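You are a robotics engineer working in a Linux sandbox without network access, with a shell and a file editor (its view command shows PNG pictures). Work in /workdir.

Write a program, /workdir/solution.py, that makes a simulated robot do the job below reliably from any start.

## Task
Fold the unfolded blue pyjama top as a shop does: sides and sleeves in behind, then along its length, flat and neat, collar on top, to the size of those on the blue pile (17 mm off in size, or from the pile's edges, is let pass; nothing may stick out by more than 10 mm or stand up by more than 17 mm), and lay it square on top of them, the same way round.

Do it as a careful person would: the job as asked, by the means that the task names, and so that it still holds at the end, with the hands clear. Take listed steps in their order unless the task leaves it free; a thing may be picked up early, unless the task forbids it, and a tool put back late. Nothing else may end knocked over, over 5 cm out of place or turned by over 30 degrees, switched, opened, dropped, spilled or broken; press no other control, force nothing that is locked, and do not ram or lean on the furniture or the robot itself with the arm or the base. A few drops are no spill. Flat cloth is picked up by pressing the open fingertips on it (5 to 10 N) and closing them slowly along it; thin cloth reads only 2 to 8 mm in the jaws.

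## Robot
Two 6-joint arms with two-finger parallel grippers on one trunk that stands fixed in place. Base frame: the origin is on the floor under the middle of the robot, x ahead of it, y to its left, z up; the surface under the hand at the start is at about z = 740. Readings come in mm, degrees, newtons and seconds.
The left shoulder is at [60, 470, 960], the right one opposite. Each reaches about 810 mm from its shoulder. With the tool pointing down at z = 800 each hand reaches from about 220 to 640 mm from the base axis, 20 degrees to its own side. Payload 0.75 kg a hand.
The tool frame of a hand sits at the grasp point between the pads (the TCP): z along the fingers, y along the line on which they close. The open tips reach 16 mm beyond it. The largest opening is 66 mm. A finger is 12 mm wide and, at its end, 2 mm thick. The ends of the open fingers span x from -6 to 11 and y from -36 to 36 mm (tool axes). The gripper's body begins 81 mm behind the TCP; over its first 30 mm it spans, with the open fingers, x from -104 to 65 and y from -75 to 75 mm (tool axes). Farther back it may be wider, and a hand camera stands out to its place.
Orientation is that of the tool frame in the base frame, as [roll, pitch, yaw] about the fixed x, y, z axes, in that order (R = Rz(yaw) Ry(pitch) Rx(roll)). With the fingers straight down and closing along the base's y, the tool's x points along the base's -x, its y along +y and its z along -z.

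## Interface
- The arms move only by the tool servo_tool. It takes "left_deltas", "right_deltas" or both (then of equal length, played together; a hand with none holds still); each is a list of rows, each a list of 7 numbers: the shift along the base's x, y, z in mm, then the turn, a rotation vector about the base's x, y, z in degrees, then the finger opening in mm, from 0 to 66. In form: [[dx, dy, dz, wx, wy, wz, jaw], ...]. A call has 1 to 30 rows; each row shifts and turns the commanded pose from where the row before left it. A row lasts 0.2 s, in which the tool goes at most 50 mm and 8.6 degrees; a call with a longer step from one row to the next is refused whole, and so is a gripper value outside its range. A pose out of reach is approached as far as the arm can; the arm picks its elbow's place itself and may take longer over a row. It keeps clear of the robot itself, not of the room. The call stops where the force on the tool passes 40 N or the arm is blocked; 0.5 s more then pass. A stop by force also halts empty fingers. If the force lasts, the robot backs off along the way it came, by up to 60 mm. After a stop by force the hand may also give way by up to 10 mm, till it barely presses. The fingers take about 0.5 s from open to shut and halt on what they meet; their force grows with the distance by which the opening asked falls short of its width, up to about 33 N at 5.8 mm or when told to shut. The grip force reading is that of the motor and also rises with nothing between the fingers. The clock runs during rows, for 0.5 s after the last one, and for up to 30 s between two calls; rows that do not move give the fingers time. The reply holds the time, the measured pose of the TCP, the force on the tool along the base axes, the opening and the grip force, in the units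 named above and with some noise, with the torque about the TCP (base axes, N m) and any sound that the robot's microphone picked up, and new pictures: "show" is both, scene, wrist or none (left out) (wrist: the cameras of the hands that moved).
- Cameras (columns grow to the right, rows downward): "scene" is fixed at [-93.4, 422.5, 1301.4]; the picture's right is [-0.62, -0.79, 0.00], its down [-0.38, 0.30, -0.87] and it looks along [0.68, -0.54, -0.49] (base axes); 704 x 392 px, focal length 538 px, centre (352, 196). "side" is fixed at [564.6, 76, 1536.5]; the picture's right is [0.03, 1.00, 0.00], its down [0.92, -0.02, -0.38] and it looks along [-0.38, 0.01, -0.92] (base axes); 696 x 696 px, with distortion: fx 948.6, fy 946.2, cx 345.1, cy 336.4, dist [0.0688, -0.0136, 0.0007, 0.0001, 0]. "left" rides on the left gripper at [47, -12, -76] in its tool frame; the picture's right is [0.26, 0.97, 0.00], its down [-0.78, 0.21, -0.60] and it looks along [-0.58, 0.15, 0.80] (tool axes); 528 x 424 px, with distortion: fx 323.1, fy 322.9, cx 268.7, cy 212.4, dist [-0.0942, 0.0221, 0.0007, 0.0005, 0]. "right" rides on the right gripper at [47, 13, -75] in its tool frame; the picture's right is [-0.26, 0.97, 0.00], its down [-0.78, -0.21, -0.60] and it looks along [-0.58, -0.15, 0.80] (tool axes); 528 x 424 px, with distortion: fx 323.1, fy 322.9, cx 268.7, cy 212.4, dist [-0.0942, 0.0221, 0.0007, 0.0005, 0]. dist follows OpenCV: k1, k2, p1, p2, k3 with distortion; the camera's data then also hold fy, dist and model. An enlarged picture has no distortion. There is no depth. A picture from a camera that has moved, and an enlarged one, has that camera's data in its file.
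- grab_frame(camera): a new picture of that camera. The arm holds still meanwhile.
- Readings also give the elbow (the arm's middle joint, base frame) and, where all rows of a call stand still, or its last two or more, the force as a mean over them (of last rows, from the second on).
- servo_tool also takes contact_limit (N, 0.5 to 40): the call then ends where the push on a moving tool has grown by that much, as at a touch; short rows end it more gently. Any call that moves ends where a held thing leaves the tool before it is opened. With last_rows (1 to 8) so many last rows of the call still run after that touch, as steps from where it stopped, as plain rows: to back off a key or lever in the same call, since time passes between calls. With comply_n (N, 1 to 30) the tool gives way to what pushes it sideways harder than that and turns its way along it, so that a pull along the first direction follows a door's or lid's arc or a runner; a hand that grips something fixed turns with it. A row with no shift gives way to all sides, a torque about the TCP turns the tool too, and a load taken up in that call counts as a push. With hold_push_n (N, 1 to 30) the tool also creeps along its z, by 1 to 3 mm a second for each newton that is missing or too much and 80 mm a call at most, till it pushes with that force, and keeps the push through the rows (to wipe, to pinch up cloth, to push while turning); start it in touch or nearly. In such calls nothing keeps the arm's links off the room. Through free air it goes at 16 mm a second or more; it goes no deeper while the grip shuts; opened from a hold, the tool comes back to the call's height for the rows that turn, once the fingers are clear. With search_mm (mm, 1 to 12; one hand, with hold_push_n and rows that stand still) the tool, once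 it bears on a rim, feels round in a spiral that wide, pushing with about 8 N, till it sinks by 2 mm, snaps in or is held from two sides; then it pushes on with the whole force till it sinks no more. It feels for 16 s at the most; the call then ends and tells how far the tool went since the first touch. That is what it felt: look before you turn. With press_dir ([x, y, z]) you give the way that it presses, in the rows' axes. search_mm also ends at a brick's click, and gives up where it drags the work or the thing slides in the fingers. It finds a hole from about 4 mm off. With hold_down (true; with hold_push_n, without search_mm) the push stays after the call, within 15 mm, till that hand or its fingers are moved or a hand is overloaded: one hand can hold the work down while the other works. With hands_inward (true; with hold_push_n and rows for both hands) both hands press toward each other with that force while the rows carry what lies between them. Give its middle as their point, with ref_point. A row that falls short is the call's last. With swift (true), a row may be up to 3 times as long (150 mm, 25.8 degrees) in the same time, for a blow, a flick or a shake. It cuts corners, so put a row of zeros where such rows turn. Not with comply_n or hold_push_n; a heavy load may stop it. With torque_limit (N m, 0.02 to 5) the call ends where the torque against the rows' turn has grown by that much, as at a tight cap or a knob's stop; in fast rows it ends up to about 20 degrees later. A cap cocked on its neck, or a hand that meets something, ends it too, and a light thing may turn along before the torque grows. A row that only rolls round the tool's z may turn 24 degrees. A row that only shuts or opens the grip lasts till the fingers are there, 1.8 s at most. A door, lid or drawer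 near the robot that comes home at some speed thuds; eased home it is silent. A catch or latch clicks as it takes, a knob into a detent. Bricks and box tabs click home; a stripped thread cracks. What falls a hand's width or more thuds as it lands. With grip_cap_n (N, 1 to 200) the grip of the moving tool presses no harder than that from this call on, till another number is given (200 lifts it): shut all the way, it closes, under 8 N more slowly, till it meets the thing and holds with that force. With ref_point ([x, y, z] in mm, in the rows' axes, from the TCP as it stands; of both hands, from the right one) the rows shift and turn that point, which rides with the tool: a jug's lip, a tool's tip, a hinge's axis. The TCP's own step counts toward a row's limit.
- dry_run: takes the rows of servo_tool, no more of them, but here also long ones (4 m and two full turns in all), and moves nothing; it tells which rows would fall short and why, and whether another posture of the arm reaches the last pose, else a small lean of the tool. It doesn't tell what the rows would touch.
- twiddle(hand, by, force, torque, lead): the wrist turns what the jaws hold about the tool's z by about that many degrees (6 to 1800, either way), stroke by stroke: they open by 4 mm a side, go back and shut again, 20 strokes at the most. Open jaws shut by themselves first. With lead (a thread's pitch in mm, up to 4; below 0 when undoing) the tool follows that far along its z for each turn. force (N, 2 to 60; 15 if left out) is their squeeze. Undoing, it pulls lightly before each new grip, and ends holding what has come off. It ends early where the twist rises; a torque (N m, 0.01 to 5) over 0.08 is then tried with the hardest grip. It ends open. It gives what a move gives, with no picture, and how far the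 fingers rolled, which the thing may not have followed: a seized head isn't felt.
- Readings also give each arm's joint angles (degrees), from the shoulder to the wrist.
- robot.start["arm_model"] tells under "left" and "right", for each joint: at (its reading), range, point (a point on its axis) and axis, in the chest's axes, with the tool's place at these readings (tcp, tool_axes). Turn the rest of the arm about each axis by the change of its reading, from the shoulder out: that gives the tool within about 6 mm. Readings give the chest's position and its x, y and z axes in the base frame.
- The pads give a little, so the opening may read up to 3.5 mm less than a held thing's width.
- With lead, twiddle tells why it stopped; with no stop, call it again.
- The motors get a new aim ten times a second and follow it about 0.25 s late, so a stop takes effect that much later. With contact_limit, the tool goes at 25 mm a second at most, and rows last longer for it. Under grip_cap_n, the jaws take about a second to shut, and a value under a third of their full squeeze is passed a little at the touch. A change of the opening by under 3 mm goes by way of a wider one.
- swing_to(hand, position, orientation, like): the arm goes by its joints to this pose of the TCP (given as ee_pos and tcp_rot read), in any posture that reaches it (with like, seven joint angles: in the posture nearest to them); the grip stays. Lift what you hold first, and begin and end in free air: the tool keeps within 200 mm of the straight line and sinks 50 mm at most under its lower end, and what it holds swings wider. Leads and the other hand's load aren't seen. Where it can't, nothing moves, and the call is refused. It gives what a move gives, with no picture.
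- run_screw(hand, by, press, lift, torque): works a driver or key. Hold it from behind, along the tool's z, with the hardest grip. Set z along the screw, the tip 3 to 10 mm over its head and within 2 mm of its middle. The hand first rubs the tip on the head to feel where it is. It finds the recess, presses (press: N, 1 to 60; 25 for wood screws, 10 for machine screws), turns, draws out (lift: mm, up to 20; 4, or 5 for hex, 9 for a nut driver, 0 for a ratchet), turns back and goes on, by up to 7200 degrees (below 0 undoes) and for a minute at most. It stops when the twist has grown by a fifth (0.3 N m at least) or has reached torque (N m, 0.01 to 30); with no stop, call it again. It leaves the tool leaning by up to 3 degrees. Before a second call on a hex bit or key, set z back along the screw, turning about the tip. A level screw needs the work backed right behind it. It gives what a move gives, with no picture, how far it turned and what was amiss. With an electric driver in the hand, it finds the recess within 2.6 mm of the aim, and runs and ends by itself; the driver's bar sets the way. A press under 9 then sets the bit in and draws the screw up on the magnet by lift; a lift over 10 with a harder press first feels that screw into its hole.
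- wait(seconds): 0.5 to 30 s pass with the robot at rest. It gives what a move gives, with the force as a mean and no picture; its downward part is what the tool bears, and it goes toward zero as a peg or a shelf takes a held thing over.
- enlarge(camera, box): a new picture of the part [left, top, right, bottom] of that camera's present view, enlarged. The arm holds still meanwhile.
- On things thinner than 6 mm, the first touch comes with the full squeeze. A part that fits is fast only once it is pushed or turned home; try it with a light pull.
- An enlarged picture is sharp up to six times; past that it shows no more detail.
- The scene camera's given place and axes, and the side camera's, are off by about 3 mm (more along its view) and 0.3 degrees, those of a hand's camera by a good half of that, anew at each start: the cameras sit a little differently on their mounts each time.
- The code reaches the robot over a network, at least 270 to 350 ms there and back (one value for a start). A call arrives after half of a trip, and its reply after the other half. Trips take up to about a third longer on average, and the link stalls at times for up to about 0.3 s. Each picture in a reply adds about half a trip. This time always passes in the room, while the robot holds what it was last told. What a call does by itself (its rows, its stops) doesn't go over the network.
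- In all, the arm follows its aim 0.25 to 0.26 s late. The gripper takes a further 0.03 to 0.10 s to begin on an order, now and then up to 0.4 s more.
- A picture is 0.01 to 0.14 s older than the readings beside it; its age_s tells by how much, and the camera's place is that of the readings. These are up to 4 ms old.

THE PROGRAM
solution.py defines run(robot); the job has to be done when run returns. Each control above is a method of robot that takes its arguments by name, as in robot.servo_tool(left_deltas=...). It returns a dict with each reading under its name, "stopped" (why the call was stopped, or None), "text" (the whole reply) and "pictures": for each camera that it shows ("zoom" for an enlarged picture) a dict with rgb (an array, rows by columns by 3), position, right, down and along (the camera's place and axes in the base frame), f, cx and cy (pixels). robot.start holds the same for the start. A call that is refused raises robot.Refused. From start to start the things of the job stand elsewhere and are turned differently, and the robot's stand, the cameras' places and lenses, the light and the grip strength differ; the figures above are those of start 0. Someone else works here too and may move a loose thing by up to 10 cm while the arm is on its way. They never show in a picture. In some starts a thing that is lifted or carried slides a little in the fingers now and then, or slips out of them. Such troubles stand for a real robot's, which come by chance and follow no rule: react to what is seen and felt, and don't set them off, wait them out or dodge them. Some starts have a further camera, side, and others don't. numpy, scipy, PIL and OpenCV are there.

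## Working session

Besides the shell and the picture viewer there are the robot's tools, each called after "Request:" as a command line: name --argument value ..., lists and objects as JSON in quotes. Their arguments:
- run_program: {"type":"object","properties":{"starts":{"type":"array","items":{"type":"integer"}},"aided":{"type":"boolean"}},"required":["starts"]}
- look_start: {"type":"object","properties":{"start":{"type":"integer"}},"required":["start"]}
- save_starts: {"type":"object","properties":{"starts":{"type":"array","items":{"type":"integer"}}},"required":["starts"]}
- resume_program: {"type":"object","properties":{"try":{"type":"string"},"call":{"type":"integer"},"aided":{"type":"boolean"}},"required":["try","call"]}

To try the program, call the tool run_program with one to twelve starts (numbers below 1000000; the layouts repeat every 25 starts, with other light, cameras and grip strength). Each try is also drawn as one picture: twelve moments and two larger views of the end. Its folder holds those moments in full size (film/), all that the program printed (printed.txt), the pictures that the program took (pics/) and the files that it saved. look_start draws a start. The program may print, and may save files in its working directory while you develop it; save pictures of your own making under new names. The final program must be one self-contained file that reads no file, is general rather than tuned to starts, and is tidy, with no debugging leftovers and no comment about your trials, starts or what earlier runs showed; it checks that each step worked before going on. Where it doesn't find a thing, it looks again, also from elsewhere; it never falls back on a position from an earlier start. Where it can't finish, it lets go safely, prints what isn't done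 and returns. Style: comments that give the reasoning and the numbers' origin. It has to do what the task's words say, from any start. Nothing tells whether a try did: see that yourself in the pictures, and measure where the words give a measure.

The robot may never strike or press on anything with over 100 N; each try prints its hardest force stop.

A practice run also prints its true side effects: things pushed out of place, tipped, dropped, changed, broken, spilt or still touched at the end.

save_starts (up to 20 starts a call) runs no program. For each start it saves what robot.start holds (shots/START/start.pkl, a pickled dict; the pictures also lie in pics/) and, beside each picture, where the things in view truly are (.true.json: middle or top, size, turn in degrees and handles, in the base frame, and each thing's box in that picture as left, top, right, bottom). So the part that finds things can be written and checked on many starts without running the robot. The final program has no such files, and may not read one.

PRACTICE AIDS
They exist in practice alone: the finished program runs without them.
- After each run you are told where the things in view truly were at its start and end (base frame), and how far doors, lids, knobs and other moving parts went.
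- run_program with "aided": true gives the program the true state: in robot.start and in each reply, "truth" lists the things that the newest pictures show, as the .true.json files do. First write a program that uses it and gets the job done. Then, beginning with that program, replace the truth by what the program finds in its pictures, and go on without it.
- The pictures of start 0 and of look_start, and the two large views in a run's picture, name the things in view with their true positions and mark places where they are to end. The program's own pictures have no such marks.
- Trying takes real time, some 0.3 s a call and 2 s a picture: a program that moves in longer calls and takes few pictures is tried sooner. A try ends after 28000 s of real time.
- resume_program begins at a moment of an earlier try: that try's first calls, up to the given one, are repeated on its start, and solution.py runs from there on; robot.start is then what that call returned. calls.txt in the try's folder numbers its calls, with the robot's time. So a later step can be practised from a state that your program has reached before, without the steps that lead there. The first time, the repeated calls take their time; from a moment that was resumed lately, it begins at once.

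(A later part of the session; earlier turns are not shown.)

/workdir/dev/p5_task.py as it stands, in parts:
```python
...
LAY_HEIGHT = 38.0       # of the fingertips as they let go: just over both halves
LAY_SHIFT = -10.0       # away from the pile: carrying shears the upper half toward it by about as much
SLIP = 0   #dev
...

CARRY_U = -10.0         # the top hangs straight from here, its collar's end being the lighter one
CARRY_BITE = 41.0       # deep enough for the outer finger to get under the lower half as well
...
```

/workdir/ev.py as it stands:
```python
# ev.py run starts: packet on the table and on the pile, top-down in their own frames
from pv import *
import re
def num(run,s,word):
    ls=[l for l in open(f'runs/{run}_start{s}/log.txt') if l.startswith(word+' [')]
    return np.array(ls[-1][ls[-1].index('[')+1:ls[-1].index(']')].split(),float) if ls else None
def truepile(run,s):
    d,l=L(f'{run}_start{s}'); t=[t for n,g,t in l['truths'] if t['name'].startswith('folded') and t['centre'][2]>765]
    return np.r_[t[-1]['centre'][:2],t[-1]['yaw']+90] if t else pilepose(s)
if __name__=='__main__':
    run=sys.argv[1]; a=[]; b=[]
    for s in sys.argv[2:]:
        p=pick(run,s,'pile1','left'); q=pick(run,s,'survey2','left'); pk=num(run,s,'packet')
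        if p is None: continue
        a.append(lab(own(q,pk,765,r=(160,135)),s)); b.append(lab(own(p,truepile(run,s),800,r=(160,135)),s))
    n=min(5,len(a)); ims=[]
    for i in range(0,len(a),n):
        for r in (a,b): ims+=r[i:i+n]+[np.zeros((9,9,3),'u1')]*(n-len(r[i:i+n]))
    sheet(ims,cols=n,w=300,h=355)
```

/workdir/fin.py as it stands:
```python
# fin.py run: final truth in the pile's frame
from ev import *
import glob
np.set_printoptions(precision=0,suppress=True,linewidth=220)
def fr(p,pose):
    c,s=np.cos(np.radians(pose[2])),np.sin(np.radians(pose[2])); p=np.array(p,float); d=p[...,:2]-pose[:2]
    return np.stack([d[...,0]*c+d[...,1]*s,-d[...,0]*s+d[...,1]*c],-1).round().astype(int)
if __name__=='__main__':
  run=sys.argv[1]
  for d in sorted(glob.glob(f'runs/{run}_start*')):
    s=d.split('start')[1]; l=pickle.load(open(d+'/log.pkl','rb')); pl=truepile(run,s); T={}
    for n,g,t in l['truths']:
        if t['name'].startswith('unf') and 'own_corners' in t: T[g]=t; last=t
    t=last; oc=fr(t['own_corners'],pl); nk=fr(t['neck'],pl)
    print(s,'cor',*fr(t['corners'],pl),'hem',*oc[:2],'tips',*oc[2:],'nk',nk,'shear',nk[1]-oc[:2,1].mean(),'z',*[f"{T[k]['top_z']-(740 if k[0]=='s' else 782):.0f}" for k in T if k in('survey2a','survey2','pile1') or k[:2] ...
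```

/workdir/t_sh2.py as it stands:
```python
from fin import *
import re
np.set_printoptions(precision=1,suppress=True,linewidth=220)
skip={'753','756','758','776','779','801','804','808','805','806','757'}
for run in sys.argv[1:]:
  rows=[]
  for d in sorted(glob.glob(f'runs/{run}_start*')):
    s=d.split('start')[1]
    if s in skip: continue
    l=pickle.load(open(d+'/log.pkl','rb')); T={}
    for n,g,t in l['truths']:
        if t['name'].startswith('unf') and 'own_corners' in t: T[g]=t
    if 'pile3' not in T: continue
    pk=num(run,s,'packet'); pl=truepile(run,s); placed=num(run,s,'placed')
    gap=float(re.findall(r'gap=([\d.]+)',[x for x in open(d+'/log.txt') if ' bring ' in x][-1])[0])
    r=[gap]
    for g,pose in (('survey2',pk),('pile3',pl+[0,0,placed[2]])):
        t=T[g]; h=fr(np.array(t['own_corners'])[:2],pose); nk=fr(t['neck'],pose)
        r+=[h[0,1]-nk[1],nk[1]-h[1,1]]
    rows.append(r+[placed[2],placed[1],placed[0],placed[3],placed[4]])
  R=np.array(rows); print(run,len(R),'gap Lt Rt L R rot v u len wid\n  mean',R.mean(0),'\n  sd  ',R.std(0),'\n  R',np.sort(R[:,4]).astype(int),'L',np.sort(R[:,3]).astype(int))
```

```bash
cd /workdir && python3 t_sh2.py 026 028 029 030 031 032 2>&1 | tail -30; cat mk.sh; cat ev3.py
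```

```text
026 12 gap Lt Rt L R rot v u len wid
  mean [  8.3  86.   67.9  78.3  73.6  -0.6   1.3  -1.6 223.  189.6] 
  sd   [1.5 4.3 4.3 9.5 5.6 2.5 5.  3.2 1.6 4.1] 
  R [67 67 67 70 72 72 72 75 76 79 81 85] L [57 68 68 72 81 81 82 82 85 86 88 90]
028 12 gap Lt Rt L R rot v u len wid
  mean [  6.6  86.2  70.9  64.8  84.2  -0.2   1.8  -1.7 221.9 190.9] 
  sd   [ 1.1  3.6  4.2 10.9  7.   1.7  3.3  2.8  2.6  5.6] 
  R [ 73  78  79  79  80  84  85  86  87  87  93 100] L [44 56 56 57 58 65 67 67 68 77 81 82]
029 8 gap Lt Rt L R rot v u len wid
  mean [  7.8  89.6  63.8  78.1  69.1  -0.6  -0.6  -3.5 223.3 185. ] 
  sd   [0.9 2.8 7.3 4.7 7.1 3.4 2.1 4.1 2.4 3.5] 
  R [59 61 64 68 69 76 77 79] L [69 75 76 76 81 82 82 84]
030 10 gap Lt Rt L R rot v u len wid
  mean [  7.   85.3  64.   65.4  75.2  -1.6  -1.4  -2.3 221.2 184.5] 
  sd   [ 1.3  6.6  5.4 11.   8.7  1.9  1.8  2.3  2.4  7.2] 
  R [65 66 66 69 73 76 78 82 85 92] L [47 50 58 60 65 68 72 76 77 81]
031 3 gap Lt Rt L R rot v u len wid
  mean [  6.8  89.3  64.7  70.7  76.   -1.8  -2.1  -5.5 224.7 193.1] 
  sd   [0.7 0.5 4.2 3.3 5.  1.2 4.  3.  2.5 3.3] 
  R [69 79 80] L [67 70 75]
032 5 gap Lt Rt L R rot v u len wid
  mean [  6.6 110.   56.   89.   87.4   1.5  -5.2  -3.8 219.9 197.5] 
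  sd   [ 0.8 10.8 41.4  8.2 46.4  3.2  5.3  3.3  2.3  8.9] 
  R [  3  73 109 124 128] L [ 77  85  89  92 102]
#!/bin/bash
cd /workdir; cat dev/p1_arm.py dev/p2_vision.py dev/p3_shapes.py dev/p4_motion.py $(for f in "$@"; do echo dev/$f.py; done) dev/dbg.py > solution.py; python3 -m py_compile solution.py; date
# ev3.py run [starts]: the end, top-down in the frame of the pile as the camera saw it before
from ev import *
import glob
run=sys.argv[1]; ims=[]
for d in sorted(glob.glob(f'runs/{run}_start*')):
    s=d.split('start')[1]
    if sys.argv[2:] and s not in sys.argv[2:]: continue
    p=pick(run,s,'pile3','left')
    if p is None: continue
    ims.append(lab(own(p,num(run,s,'pile')[:3],797,r=(150,130)),s))
sheet(ims,cols=4,w=380,h=438)
```

```bash
cd /workdir && sed -i 's/^LAY_SHIFT = -10.0 /LAY_SHIFT = -13.0 /; s/^CARRY_U = -10.0  /CARRY_U = -9.0   /' dev/p5_task.py && grep -n "^CARRY_U\|^LAY_SHIFT" dev/p5_task.py && ./mk.sh p5_task var
```

```text
354:LAY_SHIFT = -13.0       # away from the pile: carrying shears the upper half toward it by about as much
477:CARRY_U = -9.0          # the top hangs straight from here, its collar's end being the lighter one
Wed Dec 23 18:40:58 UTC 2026
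```

Request:
run_program --starts '[850,851,852,853,854,855,856,857,858,859,860,861]' --aided true

```text
start 850: the program ran to its end; ended at 156 s after 77 calls; force stops 0; side effects: none; picture: runs/033_start850/film.png
truly, at the start (base frame, mm): unfolded blue pyjama top middle [436.0, 49.0, 742.0], its own corners (two of the hem, then the upper outer ends) [[648.0, 240.0, 742.0], [684.0, -91.0, 742.0], [349.0, -214.0, 743.0], [295.0, 288.0, 743.0]], the middle of its top edge [234.0, 27.0, 742.0], 100% lying open; folded blue pyjama top middle [361.0, 475.0, 771.0], turned -84.0 degrees; folded blue pyjama top middle [361.0, 482.0, 750.0], turned -87.0 degrees
truly, at the end (base frame, mm): unfolded blue pyjama top middle [391.0, -43.0, 756.0], its own corners (two of the hem, then the upper outer ends) [[597.0, -52.0, 746.0], [451.0, 58.0, 762.0], [429.0, 79.0, 751.0], [271.0, -82.0, 762.0]], the middle of its top edge [263.0, -66.0, 753.0], 29% lying open
truly, parts that move: small brown box left top flap turns from 90 (shut) to 0 (open) degrees: 0 at the start, 0 to 0 on the way, 0 at the end; small brown box front top flap turns from 90 (shut) to 0 (open) degrees: 0 at the start, 0 to 0 on the way, 0 at the end; small brown box back top flap turns from 90 (shut) to 0 (open) degrees: 0 at the start, 0 to 0 on the way, 0 at the end; small brown box right top flap turns from 90 (shut) to 0 (open) degrees: -0 at the start, -0 to -0 on the way, -0 at the end; small brown box left wall turns from 90 (shut) to 0 (open) degrees: 2 at the start, 2 to 2 on the way, 2 at the end; small brown box back wall turns from 90 (shut) to 0 (open) degrees: 178 at the start, 178 to 178 on the way, 178 at the end; small brown box left bottom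 flap turns from 90 (shut) to 0 (open) degrees: 0 at the start, 0 to 0 on the way, 0 at the end; small brown box back bottom flap turns from 90 (shut) to 0 (open) degrees: 0 at the start, 0 to 0 on the way, 0 at the end
Not done: folding the sides in; folding along the length; laying the top square on the pile (the top with its sides folded is not to be seen lying flat).

start 851: the program ran to its end; ended at 180 s after 76 calls; force stops 0; side effects: none; picture: runs/033_start851/film.png
truly, at the start (base frame, mm): unfolded blue pyjama top middle [436.0, -69.0, 742.0], its own corners (two of the hem, then the upper outer ends) [[628.0, 142.0, 742.0], [697.0, -184.0, 742.0], [376.0, -339.0, 743.0], [273.0, 154.0, 742.0]], the middle of its top edge [238.0, -110.0, 742.0], 100% lying open; folded blue pyjama top middle [328.0, 397.0, 771.0], turned -67.0 degrees; folded blue pyjama top middle [325.0, 400.0, 750.0], turned -70.0 degrees
truly, at the end (base frame, mm): unfolded blue pyjama top middle [312.0, 399.0, 794.0], its own corners (two of the hem, then the upper outer ends) [[348.0, 500.0, 788.0], [422.0, 378.0, 787.0], [324.0, 454.0, 795.0], [354.0, 362.0, 796.0]], the middle of its top edge [413.0, 438.0, 783.0], 26% lying open; folded blue pyjama top middle [328.0, 397.0, 771.0], turned -67.0 degrees; folded blue pyjama top middle [325.0, 400.0, 750.0], turned -70.0 degrees; parcel leaflet middle [591.0, 420.0, 873.0], turned 90.0 degrees
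truly, parts that move: small brown box back top flap turns from 90 (shut) to 0 (open) degrees: 0 at the start, 0 to 0 on the way, 0 at the end; small brown box right top flap turns from 90 (shut) to 0 (open) degrees: -0 at the start, -0 to -0 on the way, -0 at the end; small brown box left top flap turns from 90 (shut) to 0 (open) degrees: 0 at the start, 0 to 0 on the way, 0 at the end; small brown box front top flap turns from 90 (shut) to 0 (open) degrees: 0 at the start, 0 to 0 on the way, 0 at the end; small brown box back wall turns from 90 (shut) to 0 (open) degrees: 178 at the start, 178 to 178 on the way, 178 at the end; small brown box left wall turns from 90 (shut) to 0 (open) degrees: 2 at the start, 2 to 2 on the way, 2 at the end; small brown box left bottom flap turns from 90 (shut) to 0 (open) degrees: 0 at the start, 0 to 0 on the way, 0 at the end; small brown box back bottom flap turns from 90 (shut) to 0 (open) degrees: 0 at the start, 0 to 0 on the way, 0 at the end
The folded top lies on the pile: it measures 221 by 183 mm, its edges within 7 mm of the pile's.

start 852: the program ran to its end; ended at 176 s after 76 calls; force stops 0; side effects: none; picture: runs/033_start852/film.png
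truly, at the start (base frame, mm): unfolded blue pyjama top middle [437.0, -27.0, 742.0], its own corners (two of the hem, then the upper outer ends) [[646.0, 167.0, 742.0], [687.0, -164.0, 742.0], [354.0, -291.0, 743.0], [292.0, 210.0, 743.0]], the middle of its top edge [236.0, -51.0, 742.0], 100% lying open; folded blue pyjama top middle [331.0, 406.0, 771.0], turned -115.0 degrees; folded blue pyjama top middle [330.0, 415.0, 750.0], turned -118.0 degrees
truly, at the end (base frame, mm): unfolded blue pyjama top middle [320.0, 411.0, 794.0], its own corners (two of the hem, then the upper outer ends) [[427.0, 447.0, 785.0], [373.0, 309.0, 788.0], [359.0, 423.0, 790.0], [313.0, 359.0, 796.0]], the middle of its top edge [418.0, 359.0, 783.0], 28% lying open; folded blue pyjama top middle [331.0, 406.0, 771.0], turned -115.0 degrees; folded blue pyjama top middle [330.0, 415.0, 750.0], turned -118.0 degrees; parcel leaflet middle [591.0, 470.0, 873.0], turned 90.0 degrees
truly, parts that move: small brown box back top flap turns from 90 (shut) to 0 (open) degrees: 0 at the start, 0 to 0 on the way, 0 at the end; small brown box right top flap turns from 90 (shut) to 0 (open) degrees: -0 at the start, -0 to -0 on the way, -0 at the end; small brown box front top flap turns from 90 (shut) to 0 (open) degrees: 0 at the start, 0 to 0 on the way, 0 at the end; small brown box left top flap turns from 90 (shut) to 0 (open) degrees: 0 at the start, 0 to 0 on the way, 0 at the end; small brown box back wall turns from 90 (shut) to 0 (open) degrees: 178 at the start, 178 to 178 on the way, 178 at the end; small brown box left wall turns from 90 (shut) to 0 (open) degrees: 2 at the start, 2 to 2 on the way, 2 at the end; small brown box back bottom flap turns from 90 (shut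) to 0 (open) degrees: 0 at the start, 0 to 0 on the way, 0 at the end
The folded top lies on the pile: it measures 225 by 186 mm, its edges within 4 mm of the pile's.

start 853: the program ran to its end; ended at 173 s after 76 calls; force stops 0; side effects: none; picture: runs/033_start853/film.png
truly, at the start (base frame, mm): unfolded blue pyjama top middle [467.0, -88.0, 742.0], its own corners (two of the hem, then the upper outer ends) [[709.0, 63.0, 742.0], [687.0, -269.0, 742.0], [336.0, -332.0, 743.0], [369.0, 171.0, 743.0]], the middle of its top edge [264.0, -75.0, 742.0], 100% lying open; folded blue pyjama top middle [356.0, 378.0, 771.0], turned -82.0 degrees; folded blue pyjama top middle [356.0, 386.0, 750.0], turned -84.0 degrees
truly, at the end (base frame, mm): unfolded blue pyjama top middle [338.0, 379.0, 793.0], its own corners (two of the hem, then the upper outer ends) [[420.0, 461.0, 788.0], [432.0, 312.0, 787.0], [374.0, 429.0, 794.0], [371.0, 337.0, 787.0]], the middle of its top edge [446.0, 376.0, 785.0], 28% lying open; folded blue pyjama top middle [356.0, 378.0, 771.0], turned -82.0 degrees; folded blue pyjama top middle [356.0, 386.0, 750.0], turned -84.0 degrees; parcel leaflet middle [641.0, 420.0, 873.0], turned 90.0 degrees
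truly, parts that move: small brown box back top flap turns from 90 (shut) to 0 (open) degrees: 0 at the start, 0 to 0 on the way, 0 at the end; small brown box front top flap turns from 90 (shut) to 0 (open) degrees: 0 at the start, 0 to 0 on the way, 0 at the end; small brown box right top flap turns from 90 (shut) to 0 (open) degrees: -0 at the start, -0 to -0 on the way, -0 at the end; small brown box left top flap turns from 90 (shut) to 0 (open) degrees: 0 at the start, 0 to 0 on the way, 0 at the end; small brown box back wall turns from 90 (shut) to 0 (open) degrees: 178 at the start, 178 to 178 on the way, 178 at the end; small brown box left wall turns from 90 (shut) to 0 (open) degrees: 2 at the start, 2 to 2 on the way, 2 at the end; small brown box back bottom flap turns from 90 (shut) to 0 (open) degrees: 0 at the start, 0 to 0 on the way, 0 at the end
The folded top lies on the pile: it measures 223 by 190 mm, its edges within 9 mm of the pile's.

start 854: the program ran to its end; ended at 175 s after 76 calls; force stops 0; side effects: none; picture: runs/033_start854/film.png
truly, at the start (base frame, mm): unfolded blue pyjama top middle [414.0, -55.0, 742.0], its own corners (two of the hem, then the upper outer ends) [[601.0, 160.0, 742.0], [678.0, -164.0, 742.0], [362.0, -327.0, 743.0], [244.0, 163.0, 742.0]], the middle of its top edge [217.0, -103.0, 742.0], 100% lying open; folded blue pyjama top middle [334.0, 398.0, 771.0], turned -77.0 degrees; folded blue pyjama top middle [334.0, 408.0, 750.0], turned -80.0 degrees; parcel leaflet middle [591.0, 470.0, 873.0], turned 90.0 degrees
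truly, at the end (base frame, mm): unfolded blue pyjama top middle [321.0, 403.0, 794.0], its own corners (two of the hem, then the upper outer ends) [[382.0, 497.0, 787.0], [423.0, 357.0, 787.0], [344.0, 463.0, 796.0], [356.0, 352.0, 799.0]], the middle of its top edge [426.0, 423.0, 784.0], 26% lying open; folded blue pyjama top middle [334.0, 398.0, 771.0], turned -77.0 degrees; folded blue pyjama top middle [334.0, 408.0, 750.0], turned -80.0 degrees; parcel leaflet middle [591.0, 470.0, 873.0], turned 90.0 degrees
truly, parts that move: small brown box left top flap turns from 90 (shut) to 0 (open) degrees: 0 at the start, 0 to 0 on the way, 0 at the end; small brown box front top flap turns from 90 (shut) to 0 (open) degrees: 0 at the start, 0 to 0 on the way, 0 at the end; small brown box back top flap turns from 90 (shut) to 0 (open) degrees: 0 at the start, 0 to 0 on the way, 0 at the end; small brown box right top flap turns from 90 (shut) to 0 (open) degrees: -0 at the start, -0 to -0 on the way, -0 at the end; small brown box back wall turns from 90 (shut) to 0 (open) degrees: 178 at the start, 178 to 178 on the way, 178 at the end; small brown box left wall turns from 90 (shut) to 0 (open) degrees: 2 at the start, 2 to 2 on the way, 2 at the end; small brown box back bottom flap turns from 90 (shut) to 0 (open) degrees: 0 at the start, 0 to 0 on the way, 0 at the end; small brown box left bottom flap turns from 90 (shut) to 0 (open) degrees: 0 at the start, 0 to 0 on the way, 0 at the end
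The folded top lies on the pile: it measures 219 by 180 mm, its edges within 8 mm of the pile's.

start 855: the program ran to its end; ended at 174 s after 76 calls; force stops 0; side effects: none; picture: runs/033_start855/film.png
truly, at the start (base frame, mm): unfolded blue pyjama top middle [416.0, -10.0, 742.0], its own corners (two of the hem, then the upper outer ends) [[628.0, 181.0, 742.0], [664.0, -150.0, 742.0], [331.0, -272.0, 742.0], [275.0, 229.0, 743.0]], the middle of its top edge [214.0, -32.0, 742.0], 100% lying open; folded blue pyjama top middle [323.0, 401.0, 771.0], turned -70.0 degrees; folded blue pyjama top middle [321.0, 405.0, 750.0], turned -73.0 degrees; parcel leaflet middle [591.0, 470.0, 873.0], turned 90.0 degrees
truly, at the end (base frame, mm): unfolded blue pyjama top middle [311.0, 393.0, 792.0], its own corners (two of the hem, then the upper outer ends) [[368.0, 499.0, 792.0], [422.0, 342.0, 787.0], [339.0, 447.0, 794.0], [345.0, 370.0, 787.0]], the middle of its top edge [416.0, 423.0, 783.0], 30% lying open; folded blue pyjama top middle [323.0, 401.0, 771.0], turned -70.0 degrees; folded blue pyjama top middle [321.0, 405.0, 750.0], turned -73.0 degrees; parcel leaflet middle [591.0, 470.0, 873.0], turned 90.0 degrees
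truly, parts that move: small brown box back top flap turns from 90 (shut) to 0 (open) degrees: 0 at the start, 0 to 0 on the way, 0 at the end; small brown box right top flap turns from 90 (shut) to 0 (open) degrees: -0 at the start, -0 to -0 on the way, -0 at the end; small brown box front top flap turns from 90 (shut) to 0 (open) degrees: 0 at the start, 0 to 0 on the way, 0 at the end; small brown box left top flap turns from 90 (shut) to 0 (open) degrees: 0 at the start, 0 to 0 on the way, 0 at the end; small brown box left wall turns from 90 (shut) to 0 (open) degrees: 2 at the start, 2 to 2 on the way, 2 at the end; small brown box back wall turns from 90 (shut) to 0 (open) degrees: 178 at the start, 178 to 178 on the way, 178 at the end; small brown box back bottom flap turns from 90 (shut) to 0 (open) degrees: 0 at the start, 0 to 0 on the way, 0 at the end; small brown box left bottom flap turns from 90 (shut) to 0 (open) degrees: 0 at the start, 0 to 0 on the way, 0 at the end
The folded top lies on the pile: it measures 222 by 199 mm, its edges within 12 mm of the pile's.

start 856: the program ran to its end; ended at 180 s after 76 calls; force stops 0; side effects: none; picture: runs/033_start856/film.png
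truly, at the start (base frame, mm): unfolded blue pyjama top middle [432.0, -68.0, 742.0], its own corners (two of the hem, then the upper outer ends) [[646.0, 121.0, 742.0], [679.0, -210.0, 742.0], [343.0, -330.0, 743.0], [292.0, 172.0, 743.0]], the middle of its top edge [230.0, -88.0, 742.0], 100% lying open; folded blue pyjama top middle [356.0, 394.0, 771.0], turned -96.0 degrees; folded blue pyjama top middle [354.0, 392.0, 750.0], turned -99.0 degrees
truly, at the end (base frame, mm): unfolded blue pyjama top middle [339.0, 401.0, 794.0], its own corners (two of the hem, then the upper outer ends) [[436.0, 447.0, 788.0], [395.0, 311.0, 788.0], [386.0, 442.0, 797.0], [349.0, 343.0, 795.0]], the middle of its top edge [445.0, 369.0, 783.0], 27% lying open; folded blue pyjama top middle [356.0, 394.0, 771.0], turned -96.0 degrees; folded blue pyjama top middle [354.0, 392.0, 750.0], turned -99.0 degrees; parcel leaflet middle [641.0, 420.0, 873.0], turned 90.0 degrees
truly, parts that move: small brown box left top flap turns from 90 (shut) to 0 (open) degrees: 0 at the start, 0 to 0 on the way, 0 at the end; small brown box front top flap turns from 90 (shut) to 0 (open) degrees: 0 at the start, 0 to 0 on the way, 0 at the end; small brown box back top flap turns from 90 (shut) to 0 (open) degrees: 0 at the start, 0 to 0 on the way, 0 at the end; small brown box right top flap turns from 90 (shut) to 0 (open) degrees: -0 at the start, -0 to -0 on the way, -0 at the end; small brown box back wall turns from 90 (shut) to 0 (open) degrees: 178 at the start, 178 to 178 on the way, 178 at the end; small brown box left wall turns from 90 (shut) to 0 (open) degrees: 2 at the start, 2 to 2 on the way, 2 at the end; small brown box left bottom flap turns from 90 (shut)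 to 0 (open) degrees: 0 at the start, 0 to 0 on the way, 0 at the end; small brown box back bottom flap turns from 90 (shut) to 0 (open) degrees: 0 at the start, 0 to 0 on the way, 0 at the end
The folded top lies on the pile: it measures 225 by 183 mm, its edges within 11 mm of the pile's.

start 857: the program ran to its end; ended at 173 s after 76 calls; force stops 0; side effects: none; picture: runs/033_start857/film.png
truly, at the start (base frame, mm): unfolded blue pyjama top middle [420.0, -24.0, 742.0], its own corners (two of the hem, then the upper outer ends) [[613.0, 186.0, 742.0], [680.0, -141.0, 742.0], [359.0, -295.0, 743.0], [256.0, 199.0, 743.0]], the middle of its top edge [221.0, -65.0, 742.0], 100% lying open; folded blue pyjama top middle [326.0, 400.0, 771.0], turned -75.0 degrees; folded blue pyjama top middle [325.0, 409.0, 750.0], turned -78.0 degrees; parcel leaflet middle [591.0, 470.0, 873.0], turned 90.0 degrees
truly, at the end (base frame, mm): unfolded blue pyjama top middle [314.0, 397.0, 794.0], its own corners (two of the hem, then the upper outer ends) [[375.0, 485.0, 784.0], [412.0, 335.0, 787.0], [338.0, 459.0, 796.0], [354.0, 360.0, 788.0]], the middle of its top edge [423.0, 422.0, 783.0], 28% lying open; folded blue pyjama top middle [326.0, 400.0, 771.0], turned -75.0 degrees; folded blue pyjama top middle [325.0, 409.0, 750.0], turned -78.0 degrees; parcel leaflet middle [591.0, 470.0, 873.0], turned 90.0 degrees
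truly, parts that move: small brown box back top flap turns from 90 (shut) to 0 (open) degrees: 0 at the start, 0 to 0 on the way, 0 at the end; small brown box right top flap turns from 90 (shut) to 0 (open) degrees: -0 at the start, -0 to -0 on the way, -0 at the end; small brown box front top flap turns from 90 (shut) to 0 (open) degrees: 0 at the start, 0 to 0 on the way, 0 at the end; small brown box left top flap turns from 90 (shut) to 0 (open) degrees: 0 at the start, 0 to 0 on the way, 0 at the end; small brown box left wall turns from 90 (shut) to 0 (open) degrees: 2 at the start, 2 to 2 on the way, 2 at the end; small brown box back wall turns from 90 (shut) to 0 (open) degrees: 178 at the start, 178 to 178 on the way, 178 at the end; small brown box back bottom flap turns from 90 (shut) to 0 (open) degrees: 0 at the start, 0 to 0 on the way, 0 at the end; small brown box left bottom flap turns from 90 (shut) to 0 (open) degrees: 0 at the start, 0 to 0 on the way, 0 at the end
The folded top lies on the pile: it measures 225 by 187 mm, its edges within 2 mm of the pile's.

start 858: the program ran to its end; ended at 176 s after 76 calls; force stops 0; side effects: none; picture: runs/033_start858/film.png
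truly, at the start (base frame, mm): unfolded blue pyjama top middle [429.0, -53.0, 742.0], its own corners (two of the hem, then the upper outer ends) [[643.0, 136.0, 742.0], [676.0, -195.0, 742.0], [341.0, -315.0, 743.0], [289.0, 187.0, 743.0]], the middle of its top edge [227.0, -73.0, 742.0], 100% lying open; folded blue pyjama top middle [386.0, 369.0, 771.0], turned -97.0 degrees; folded blue pyjama top middle [385.0, 366.0, 750.0], turned -100.0 degrees
truly, at the end (base frame, mm): unfolded blue pyjama top middle [378.0, 374.0, 795.0], its own corners (two of the hem, then the upper outer ends) [[458.0, 436.0, 786.0], [449.0, 302.0, 786.0], [425.0, 419.0, 797.0], [410.0, 318.0, 800.0]], the middle of its top edge [485.0, 366.0, 783.0], 26% lying open; folded blue pyjama top middle [386.0, 369.0, 771.0], turned -97.0 degrees; folded blue pyjama top middle [385.0, 366.0, 750.0], turned -100.0 degrees; parcel leaflet middle [641.0, 420.0, 873.0], turned 90.0 degrees
truly, parts that move: small brown box left top flap turns from 90 (shut) to 0 (open) degrees: 0 at the start, 0 to 0 on the way, 0 at the end; small brown box front top flap turns from 90 (shut) to 0 (open) degrees: 0 at the start, 0 to 0 on the way, 0 at the end; small brown box back top flap turns from 90 (shut) to 0 (open) degrees: 0 at the start, 0 to 0 on the way, 0 at the end; small brown box right top flap turns from 90 (shut) to 0 (open) degrees: -0 at the start, -0 to -0 on the way, -0 at the end; small brown box back wall turns from 90 (shut) to 0 (open) degrees: 178 at the start, 178 to 178 on the way, 178 at the end; small brown box left wall turns from 90 (shut) to 0 (open) degrees: 2 at the start, 2 to 2 on the way, 2 at the end; small brown box back bottom flap turns from 90 (shut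) to 0 (open) degrees: 0 at the start, 0 to 0 on the way, 0 at the end
The folded top lies on the pile: it measures 222 by 177 mm, its edges within 6 mm of the pile's.

start 859: the program ran to its end; ended at 170 s after 76 calls; force stops 0; side effects: none; picture: runs/033_start859/film.png
truly, at the start (base frame, mm): unfolded blue pyjama top middle [420.0, -13.0, 742.0], its own corners (two of the hem, then the upper outer ends) [[630.0, 180.0, 742.0], [669.0, -151.0, 742.0], [336.0, -277.0, 743.0], [276.0, 224.0, 743.0]], the middle of its top edge [219.0, -37.0, 742.0], 100% lying open; folded blue pyjama top middle [333.0, 405.0, 771.0], turned -71.0 degrees; folded blue pyjama top middle [331.0, 411.0, 750.0], turned -74.0 degrees
truly, at the end (base frame, mm): unfolded blue pyjama top middle [324.0, 406.0, 793.0], its own corners (two of the hem, then the upper outer ends) [[368.0, 499.0, 787.0], [427.0, 366.0, 786.0], [344.0, 470.0, 798.0], [368.0, 377.0, 787.0]], the middle of its top edge [426.0, 447.0, 783.0], 29% lying open; folded blue pyjama top middle [333.0, 405.0, 771.0], turned -71.0 degrees; folded blue pyjama top middle [331.0, 411.0, 750.0], turned -74.0 degrees; parcel leaflet middle [591.0, 470.0, 873.0], turned 90.0 degrees
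truly, parts that move: small brown box back top flap turns from 90 (shut) to 0 (open) degrees: 0 at the start, 0 to 0 on the way, 0 at the end; small brown box right top flap turns from 90 (shut) to 0 (open) degrees: -0 at the start, -0 to -0 on the way, -0 at the end; small brown box front top flap turns from 90 (shut) to 0 (open) degrees: 0 at the start, 0 to 0 on the way, 0 at the end; small brown box left top flap turns from 90 (shut) to 0 (open) degrees: 0 at the start, 0 to 0 on the way, 0 at the end; small brown box back wall turns from 90 (shut) to 0 (open) degrees: 178 at the start, 178 to 178 on the way, 178 at the end; small brown box left wall turns from 90 (shut) to 0 (open) degrees: 2 at the start, 2 to 2 on the way, 2 at the end; small brown box back bottom flap turns from 90 (shut) to 0 (open) degrees: 0 at the start, 0 to 0 on the way, 0 at the end; small brown box left bottom flap turns from 90 (shut) to 0 (open) degrees: 0 at the start, 0 to 0 on the way, 0 at the end
The folded top lies on the pile: it measures 224 by 195 mm, its edges within 11 mm of the pile's.

start 860: the program ran to its end; ended at 172 s after 76 calls; force stops 0; side effects: none; picture: runs/033_start860/film.png
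truly, at the start (base frame, mm): unfolded blue pyjama top middle [407.0, -57.0, 742.0], its own corners (two of the hem, then the upper outer ends) [[639.0, 109.0, 742.0], [638.0, -224.0, 742.0], [291.0, -309.0, 743.0], [293.0, 195.0, 743.0]], the middle of its top edge [204.0, -57.0, 742.0], 100% lying open; folded blue pyjama top middle [343.0, 382.0, 771.0], turned -89.0 degrees; folded blue pyjama top middle [342.0, 385.0, 750.0], turned -92.0 degrees; parcel leaflet middle [591.0, 470.0, 873.0], turned 90.0 degrees
truly, at the end (base frame, mm): unfolded blue pyjama top middle [330.0, 383.0, 794.0], its own corners (two of the hem, then the upper outer ends) [[404.0, 465.0, 787.0], [418.0, 313.0, 787.0], [377.0, 424.0, 795.0], [336.0, 341.0, 792.0]], the middle of its top edge [444.0, 382.0, 783.0], 28% lying open; folded blue pyjama top middle [343.0, 382.0, 771.0], turned -89.0 degrees; folded blue pyjama top middle [342.0, 385.0, 750.0], turned -92.0 degrees; parcel leaflet middle [591.0, 470.0, 873.0], turned 90.0 degrees
truly, parts that move: small brown box back top flap turns from 90 (shut) to 0 (open) degrees: 0 at the start, 0 to 0 on the way, 0 at the end; small brown box right top flap turns from 90 (shut) to 0 (open) degrees: -0 at the start, -0 to -0 on the way, -0 at the end; small brown box front top flap turns from 90 (shut) to 0 (open) degrees: 0 at the start, 0 to 0 on the way, 0 at the end; small brown box left top flap turns from 90 (shut) to 0 (open) degrees: 0 at the start, 0 to 0 on the way, 0 at the end; small brown box back wall turns from 90 (shut) to 0 (open) degrees: 178 at the start, 178 to 178 on the way, 178 at the end; small brown box left wall turns from 90 (shut) to 0 (open) degrees: 2 at the start, 2 to 2 on the way, 2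 at the end; small brown box back bottom flap turns from 90 (shut) to 0 (open) degrees: 0 at the start, 0 to 0 on the way, 0 at the end; small brown box left bottom flap turns from 90 (shut) to 0 (open) degrees: 0 at the start, 0 to 0 on the way, 0 at the end
The folded top lies on the pile: it measures 228 by 186 mm, its edges within 2 mm of the pile's.

start 861: the program ran to its end; ended at 171 s after 76 calls; force stops 0; side effects: none; picture: runs/033_start861/film.png
truly, at the start (base frame, mm): unfolded blue pyjama top middle [457.0, -65.0, 742.0], its own corners (two of the hem, then the upper outer ends) [[678.0, 116.0, 742.0], [698.0, -216.0, 742.0], [358.0, -324.0, 743.0], [327.0, 180.0, 743.0]], the middle of its top edge [254.0, -77.0, 742.0], 100% lying open; folded blue pyjama top middle [358.0, 376.0, 771.0], turned -96.0 degrees; folded blue pyjama top middle [356.0, 374.0, 750.0], turned -99.0 degrees
truly, at the end (base frame, mm): unfolded blue pyjama top middle [344.0, 377.0, 794.0], its own corners (two of the hem, then the upper outer ends) [[434.0, 440.0, 783.0], [424.0, 296.0, 787.0], [382.0, 413.0, 794.0], [347.0, 319.0, 794.0]], the middle of its top edge [454.0, 366.0, 783.0], 27% lying open; folded blue pyjama top middle [358.0, 376.0, 771.0], turned -96.0 degrees; folded blue pyjama top middle [356.0, 374.0, 750.0], turned -99.0 degrees; parcel leaflet middle [641.0, 420.0, 873.0], turned 90.0 degrees
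truly, parts that move: small brown box left top flap turns from 90 (shut) to 0 (open) degrees: 0 at the start, 0 to 0 on the way, 0 at the end; small brown box back top flap turns from 90 (shut) to 0 (open) degrees: 0 at the start, 0 to 0 on the way, 0 at the end; small brown box front top flap turns from 90 (shut) to 0 (open) degrees: 0 at the start, 0 to 0 on the way, 0 at the end; small brown box right top flap turns from 90 (shut) to 0 (open) degrees: -0 at the start, -0 to -0 on the way, -0 at the end; small brown box back wall turns from 90 (shut) to 0 (open) degrees: 178 at the start, 178 to 178 on the way, 178 at the end; small brown box left wall turns from 90 (shut) to 0 (open) degrees: 2 at the start, 2 to 2 on the way, 2 at the end; small brown box back bottom flap turns from 90 (shut) to 0 (open) degrees: 0 at the start, 0 to 0 on the way, 0 at the end; small brown box left bottom flap turns from 90 (shut) to 0 (open) degrees: 0 at the start, 0 to 0 on the way, 0 at the end
The folded top lies on the pile: it measures 223 by 183 mm, its edges within 6 mm of the pile's.
```

```bash
cd /workdir && python3 t_sh2.py 033; cut -c1-190 runs/033_start850/log.txt | sed -n 28,140p
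```

```text
033 11 gap Lt Rt L R rot v u len wid
  mean [  7.2  93.3  60.5  78.2  69.1  -0.6   0.7  -2.3 223.3 186.3] 
  sd   [1.1 5.4 4.2 6.9 6.9 2.9 3.4 2.6 2.3 6. ] 
  R [58 63 64 64 67 67 69 73 75 78 82] L [67 71 71 72 74 82 83 83 83 86 88]
#17 40.9s rt132 hover hover | l [380.4 235.  827.7] e=[-0.6  1.4 -2.2] F=[ 0.4 -0.8  1.2] gap=39.9 | r [ 372.3 -278.   832.5] e=[-3.9 -1.7  2.7] F=[1.6 1.  2.4] gap=39.9
#18 42.3s rt135 hover hover | l [381.4 233.9 779.3] e=[ 0.4  0.2 -0.5] F=[ 2.1 -1.5  1.3] gap=39.9 | r [ 375.8 -277.1  779.3] e=[-0.4 -0.8 -0.6] F=[1.2 1.  2.3] gap=39.9
#19 44.3s rt141 close_on down | l [381.  233.9 744.9] e=[ 0.4 -0.4 -1. ] F=[ 1.1 -0.7  1.5] gap=39.9 | r [ 376.4 -277.5  742.7] e=[-2.  -0.5 -3.2] F=[-2.  -2.1  1.8] gap=39.9
   truth [[714, 137, 742], [711, -196, 742], [364, -276, 741], [371, 228, 742]] neck [280.0, -23.0, 742.0] top 747.0 open 1.0
#20 47.2s rt178 close_on press | l [381.3 233.1 741.1] e=[ 0.7 -1.3 -4.8] F=[ 2.7 -1.6  8.4] gap=39.9 | r [ 380.1 -275.3  741.6] e=[ 1.7  1.7 -4.2] F=[-4.3 -2.5  6.8] gap=39.9
   truth [[714, 137, 742], [711, -196, 742], [368, -274, 741], [374, 226, 741]] neck [280.0, -23.0, 742.0] top 747.0 open 1.0
#21 48.8s rt205 close_on close | l [379.6 217.3 741.6] e=[ -1.6 -15.8   0.5] F=[-2.1  4.1  6.8] gap=1.5 | r [ 383.1 -257.9  741.3] e=[ 3.  17.4 -0.3] F=[-3.1 -3.7  7.9] gap=1.1
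   truth [[712, 139, 742], [709, -194, 742], [372, -263, 741], [371, 216, 740]] neck [286.0, -26.0, 742.0] top 754.0 open 1.0
#22 50.3s rt230 grip letgo | r [ 381.1 -273.1  755. ] e=[2.8 3.9 5.2] F=[ 3.1  1.8 -2.3] gap=40.3
   truth [[712, 139, 742], [709, -194, 742], [373, -269, 757], [371, 215, 740]] neck [284.0, -25.0, 742.0] top 762.0 open 1.0
#23 51.7s rt248 grip letgo | r [ 380.3 -274.6  800.5] e=[2.  2.4 5.6] F=[-0.6 -0.5 -2.2] gap=40.3
   truth [[709, 136, 742], [710, -197, 742], [371, -270, 802], [371, 215, 740]] neck [283.0, -30.0, 742.0] top 807.0 open 1.0
#24 55.0s rt294 fold_side over | l [383.1 -46.2 801.9] e=[-0.3  0.   8.1] F=[-4.8  7.5 -0.2] gap=1.5
   truth [[711, 78, 753], [711, -197, 742], [372, -270, 803], [375, -47, 796]] neck [281.0, -37.0, 742.0] top 808.0 open 0.83
#25 56.8s rt325 fold_side over | l [351.9 -75.  757.9] e=[-0.3 -1.9  0. ] F=[ 2.6 -1.4  1.3] gap=1.5
   truth [[696, 58, 748], [709, -197, 742], [373, -270, 804], [345, -74, 751]] neck [278.0, -41.0, 742.0] top 809.0 open 0.77
#26 58.2s rt342 fold_side open | l [352.4 -83.6 758. ] e=[0.3 1.5 0.2] F=[-3.6  7.4  1.1] gap=30.4
   truth [[696, 58, 747], [709, -197, 742], [373, -269, 804], [357, -79, 755]] neck [277.0, -42.0, 742.0] top 810.0 open 0.78
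#27 61.3s rt376 fold_side open | l [330.6 217.9 905.5] e=[ 0.6 -2.1  5.5] F=[ 2.7 -2.8 -0.2] gap=66.1
   truth [[696, 58, 747], [709, -197, 742], [373, -269, 805], [357, -79, 755]] neck [277.0, -42.0, 742.0] top 810.0 open 0.78
#28 63.5s rt401 survey survey1 | l [ 329.4  189.8 1016.2] e=[-0.6 -0.2 -3.8] F=[ 0.1 -0.3 -2.2] gap=66.1 | r [ 328.5 -191.9 1018.6] e=[-1.5 -1.9 -1.4] F=[ 0.2 -0.3 -3.4] gap=66.1
   truth [[599, -66, 747], [472, -291, 742], [304, -186, 1022], [251, -83, 761]] neck [201.0, -159.0, 791.0] top 1028.0 open 0.45
   truth [[599, -66, 747], [472, -291, 742], [304, -186, 1022], [252, -86, 763]] neck [200.0, -157.0, 792.0] top 1028.0 open 0.45
outermost [(-268.0, 250.0), None]
#30 66.8s rt431 hover hover | r [ 445.2 -268.6  833.7] e=[-0.1 -1.7  3.9] F=[-3.6 -1.7  0.6] gap=39.9
   truth [[599, -66, 747], [473, -291, 742], [431, -266, 836], [254, -105, 759]] neck [218.0, -185.0, 751.0] top 840.0 open 0.5
#31 68.2s rt447 hover hover | r [ 447.3 -267.9  780.7] e=[ 2.  -0.9  0.8] F=[1.2 1.  1.1] gap=39.9
   truth [[599, -66, 747], [472, -291, 742], [433, -264, 783], [254, -105, 759]] neck [218.0, -186.0, 747.0] top 789.0 open 0.51
#32 70.1s rt466 close_on down | r [ 445.3 -266.3  745.6] e=[ 0.   0.6 -0.2] F=[1.3 0.5 2.1] gap=39.9
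   truth [[599, -66, 747], [472, -291, 742], [433, -262, 751], [254, -105, 759]] neck [218.0, -186.0, 747.0] top 787.0 open 0.52
#33 72.9s rt503 close_on press | r [ 445.5 -265.9  743.4] e=[ 0.2  1.  -2.5] F=[-0.5  0.3  9.3] gap=39.9
   truth [[599, -66, 747], [472, -291, 742], [433, -261, 746], [254, -105, 759]] neck [218.0, -186.0, 747.0] top 787.0 open 0.52
#34 74.6s rt526 close_on close | r [ 443.2 -250.4  744.4] e=[-2.3 15.6  1. ] F=[-2.9 -4.   8. ] gap=4.2
   truth [[599, -73, 747], [464, -294, 743], [430, -255, 746], [254, -105, 759]] neck [219.0, -186.0, 748.0] top 787.0 open 0.51
#35 77.5s rt562 fold_side over | r [449.3  -5.1 791.4] e=[-3.2  0.1  0.3] F=[-5.9 -5.6 -0.6] gap=4.2
   truth [[599, -73, 747], [461, -292, 743], [440, -10, 793], [262, -102, 758]] neck [243.0, -100.0, 768.0] top 808.0 open 0.4
#36 79.4s rt588 fold_side over | r [424.4  21.7 763. ] e=[0.9 1.4 5.1] F=[1.9 0.5 1.7] gap=4.2
   truth [[599, -73, 747], [462, -287, 753], [416, 18, 765], [263, -100, 759]] neck [245.0, -92.0, 762.0] top 797.0 open 0.39
#37 80.8s rt607 fold_side open | r [422.9  32.9 759.3] e=[-0.8  0.7  1.5] F=[3.1 3.  1.6] gap=30.0
   truth [[599, -73, 747], [461, -289, 749], [418, 30, 759], [263, -101, 759]] neck [245.0, -92.0, 762.0] top 796.0 open 0.41
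#38 83.7s rt645 fold_side open | r [ 332.3 -218.6  905.3] e=[2.3 1.4 5.3] F=[2.4 2.4 0.7] gap=66.1
   truth [[599, -73, 747], [464, -292, 742], [316, -201, 907], [254, -105, 757]] neck [239.0, -121.0, 763.0] top 911.0 open 0.44
#39 85.3s rt662 survey survey1 | l [ 330.3  189.9 1022.2] e=[ 0.3 -0.1  2.2] F=[-1.1  0.4 -0.2] gap=66.1 | r [ 326.6 -193.1 1020.7] e=[-3.4 -3.1  0.7] F=[ 0.6 -0.9 -2.8] gap=66.1
   truth [[598, -73, 747], [461, -293, 742], [311, -175, 1023], [255, -107, 758]] neck [210.0, -152.0, 799.0] top 1027.0 open 0.42
   truth [[598, -73, 747], [461, -293, 742], [311, -175, 1024], [255, -109, 758]] neck [213.0, -170.0, 796.0] top 1027.0 open 0.43
outermost [(-266.0, 258.0)]
#41 88.6s rt690 hover hover | r [ 446.2 -273.1  832.1] e=[-1.   1.9  2.3] F=[-4.3 -0.7  0.6] gap=39.9
   truth [[598, -73, 747], [462, -293, 742], [442, -267, 834], [261, -122, 757]] neck [230.0, -206.0, 744.0] top 838.0 open 0.5
#42 90.1s rt706 hover hover | r [ 446.6 -275.4  780.8] e=[-0.7 -0.4  1. ] F=[0.8 1.2 1.4] gap=39.9
   truth [[598, -73, 747], [462, -293, 742], [442, -267, 775], [261, -122, 757]] neck [230.0, -206.0, 747.0] top 789.0 open 0.51
#43 91.9s rt722 close_on down | r [ 448.1 -275.7  747.2] e=[ 0.8 -0.8  1.3] F=[-2.4 -0.6  5.8] gap=39.9
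   truth [[598, -73, 747], [463, -294, 742], [444, -271, 748], [261, -122, 757]] neck [230.0, -206.0, 746.0] top 786.0 open 0.51
#44 94.8s rt751 close_on press | r [ 447.7 -275.9  746.4] e=[ 0.5 -0.9  0.6] F=[-2.  -1.   8.2] gap=39.9
#45 96.4s rt777 close_on close | r [ 447.3 -260.7  746.3] e=[-0.5 15.2 -0.1] F=[-3.7 -4.4  7.9] gap=3.4
   truth [[598, -78, 746], [460, -291, 743], [444, -264, 747], [261, -122, 757]] neck [232.0, -207.0, 747.0] top 787.0 open 0.5
#46 99.4s rt834 fold_side over | r [454.2  -2.1 796.8] e=[-0.6 -3.3  3.5] F=[-4.5 -4.5  0.8] gap=3.0
   truth [[598, -77, 746], [452, -290, 743], [454, -5, 797], [272, -117, 761]] neck [263.0, -102.0, 759.0] top 810.0 open 0.38
#47 101.2s rt864 fold_side over | r [426.7  30.2 764.7] e=[2.3 2.  6.9] F=[0.4 0.4 1.2] gap=3.0
   truth [[598, -77, 746], [454, -282, 758], [428, 27, 765], [272, -112, 763]] neck [264.0, -96.0, 755.0] top 796.0 open 0.37
#48 102.7s rt880 fold_side open | r [424.   40.8 759.1] e=[-0.5  0.5  1.2] F=[-0.7 -1.5  1.1] gap=30.0
   truth [[598, -77, 746], [452, -285, 753], [429, 36, 753], [272, -114, 762]] neck [264.0, -98.0, 755.0] top 795.0 open 0.38
#49 105.6s rt903 fold_side open | r [ 331.2 -217.5  899.2] e=[ 1.2  2.5 -0.8] F=[ 3.1  2.1 -0.8] gap=66.1
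   truth [[598, -77, 746], [452, -285, 753], [428, 36, 754], [272, -114, 762]] neck [264.0, -98.0, 755.0] top 795.0 open 0.39
#50 107.2s rt908 survey survey1 | l [ 329.6  191.4 1019.2] e=[-0.4  1.4 -0.8] F=[ 1.1 -0.6  1.6] gap=66.1 | r [ 325.9 -189.2 1017.8] e=[-4.1  0.8 -2.2] F=[-0.5 -0.1 -2.4] gap=66.1
outermost [(-266.0, 250.0)]
#52 110.5s rt913 hover hover | r [ 444.7 -270.2  832.6] e=[-2.6 -3.3  2.7] F=[-3.9 -1.7  0.5] gap=39.9
#53 112.0s rt916 hover hover | r [ 448.6 -267.   779.6] e=[ 1.3 -0.  -0.2] F=[0.8 0.7 1.6] gap=39.9
#54 113.8s rt924 close_on down | r [ 447.5 -266.7  746.3] e=[0.2 0.3 0.5] F=[-0.4 -0.3  2.3] gap=39.9
   truth [[598, -77, 746], [453, -274, 762], [428, 35, 753], [272, -114, 762]] neck [264.0, -98.0, 755.0] top 795.0 open 0.39
#55 116.6s rt952 close_on press | r [ 450.  -265.   743.3] e=[ 2.7  2.  -2.6] F=[-0.9 -1.2  8.6] gap=39.9
   truth [[598, -77, 746], [456, -267, 765], [428, 36, 753], [272, -114, 762]] neck [264.0, -98.0, 755.0] top 795.0 open 0.38
#56 118.2s rt966 close_on close | r [ 446.4 -248.8  741.6] e=[-3.6 16.2 -1.7] F=[-3.8 -3.2  7.4] gap=2.3
   truth [[599, -77, 746], [455, -256, 762], [429, 31, 753], [272, -114, 762]] neck [264.0, -98.0, 755.0] top 795.0 open 0.38
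#57 120.9s rt989 fold_side over | r [453.2  -5.9 799.7] e=[-1.3 -0.7  8.6] F=[-5.4 -6.4  0.6] gap=2.3
   truth [[600, -70, 746], [465, -14, 821], [430, 34, 753], [271, -114, 762]] neck [263.0, -98.0, 754.0] top 821.0 open 0.29
#58 122.7s rt1007 fold_side over | r [424.4  20.4 753.2] e=[-1.2  0.2 -4.7] F=[-2.4 -5.2  1.6] gap=2.3
   truth [[600, -61, 746], [437, 13, 775], [428, 37, 751], [271, -113, 762]] neck [263.0, -98.0, 754.0] top 800.0 open 0.29
#59 124.2s rt1020 fold_side open | r [428.   32.  757.6] e=[ 2.3 -0.3 -0.3] F=[ 3.4  4.3 -2.1] gap=30.0
   truth [[600, -61, 746], [441, 30, 763], [425, 48, 751], [271, -114, 762]] neck [263.0, -98.0, 754.0] top 799.0 open 0.29
#60 127.0s rt1029 fold_side open | r [ 331.4 -217.8  900. ] e=[ 1.4  2.2 -0. ] F=[ 3.7  4.1 -0.6] gap=66.1
#61 128.7s rt1034 survey survey1 | l [ 329.2  191.2 1017.5] e=[-0.8  1.2 -2.5] F=[-1.9  1.7 -1.8] gap=66.1 | r [ 331.4 -191.4 1023.3] e=[ 1.4 -1.4  3.3] F=[-0.9 -1.9 -2.7] gap=66.1
outermost [(-312.0, 118.0)]
#63 131.9s rt1038 hover hover | r [ 402.4 -135.2  828.8] e=[-0.1 -0.7 -1.1] F=[-3.1 -2.8  1.9] gap=39.9
#64 133.3s rt1044 hover hover | r [ 403.7 -134.   779.7] e=[ 1.1  0.6 -0.2] F=[0.7 0.  1.8] gap=39.9
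   truth [[600, -61, 746], [441, 30, 763], [425, 48, 751], [272, -114, 762]] neck [263.0, -98.0, 754.0] top 795.0 open 0.29
#65 135.2s rt1060 close_on down | r [ 402.6 -133.4  747.8] e=[0.1 1.1 1.9] F=[ 0.3 -0.3  4. ] gap=39.9
   truth [[600, -61, 746], [439, 27, 765], [425, 48, 751], [272, -114, 762]] neck [264.0, -98.0, 755.0] top 795.0 open 0.29
#66 138.0s rt1095 close_on press | r [ 402.9 -133.1  745.7] e=[ 0.4  1.4 -0.1] F=[-1.4 -1.5  8.9] gap=39.9
#67 139.7s rt1118 close_on close | r [ 402.8 -116.8  745.1] e=[-0.2 16.3 -0.6] F=[-3.1 -5.5  8.1] gap=4.6
   truth [[601, -62, 746], [438, 27, 761], [425, 49, 751], [271, -111, 762]] neck [262.0, -96.0, 755.0] top 794.0 open 0.29
#68 142.2s rt1152 fold_side over | r [403.8 -77.  767.2] e=[-0.1  2.   6.6] F=[-4.4 -4.9  1.3] gap=4.2
   truth [[600, -61, 746], [448, 44, 762], [427, 66, 751], [275, -100, 762]] neck [266.0, -85.0, 753.0] top 798.0 open 0.28
#69 143.6s rt1167 fold_side over | r [399.7 -74.3 757.2] e=[ 0.9  1.3 -0.6] F=[0.7 0.7 2. ] gap=4.2
   truth [[600, -61, 746], [449, 46, 762], [427, 68, 751], [274, -96, 762]] neck [265.0, -81.0, 753.0] top 797.0 open 0.28
#70 145.0s rt1175 fold_side open | r [398.8 -65.  757.2] e=[-0.2 -1.4 -0.6] F=[-4.3 -5.1  1.4] gap=30.0
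   truth [[597, -53, 746], [452, 57, 762], [429, 79, 751], [271, -81, 762]] neck [263.0, -66.0, 753.0] top 797.0 open 0.28
#71 147.5s rt1190 fold_side open | r [ 331.8 -219.7  899.6] e=[ 1.8  0.3 -0.4] F=[ 2.   2.  -1.4] gap=66.1
   truth [[597, -52, 746], [451, 58, 762], [429, 79, 751], [271, -82, 762]] neck [263.0, -66.0, 753.0] top 798.0 open 0.29
#72 149.1s rt1195 survey survey1 | l [ 331.1  189.5 1019.7] e=[ 1.1 -0.5 -0.3] F=[-0.3  0.1 -0.1] gap=66.1 | r [ 330.2 -191.7 1020.1] e=[ 0.2 -1.7  0.1] F=[-0.9 -0.8 -2.4] gap=66.1
outermost [None]
folded? [746.2  -2.2  -2.7  92.  133.9  16.2  66.3  98.8 107.1] 0.33 0.36
folded? [623.1  92.9  31.1 108.5  99.1  61.  139.2  81.4 -32.3] 0.34 0.29
#74 152.1s rt1203 survey survey1 | l [ 273.4  152.4 1138.3] e=[ 3.4  2.4 -1.7] F=[-2.5  3.4 -3.6] gap=66.1 | r [ 268.8 -150.7 1138.8] e=[-1.2 -0.7 -1.2] F=[-1.7 -2.8 -3.5] gap=66.1
folded? [714.7  -9.3  -0.1  92.  131.2  31.9  77.3  80.8  93.7] 0.31 0.35
folded? [619.5  93.9  31.3 123.8  93.5  62.2 135.6  87.8 -31.6] 0.42 0.29
Traceback (most recent call last):
  File "solution.py", line 1215, in run
    strip = fold_sides(rig, top, pile)
  File "solution.py", line 939, in fold_sides
    return find_strip(rig, top, pile, views)
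  File "solution.py", line 1295, in g
    r=f(*a,**k); say(word,r[0] if isinstance(r,tuple) else r); return r
  File "solution.py", line 906, in find_strip
```

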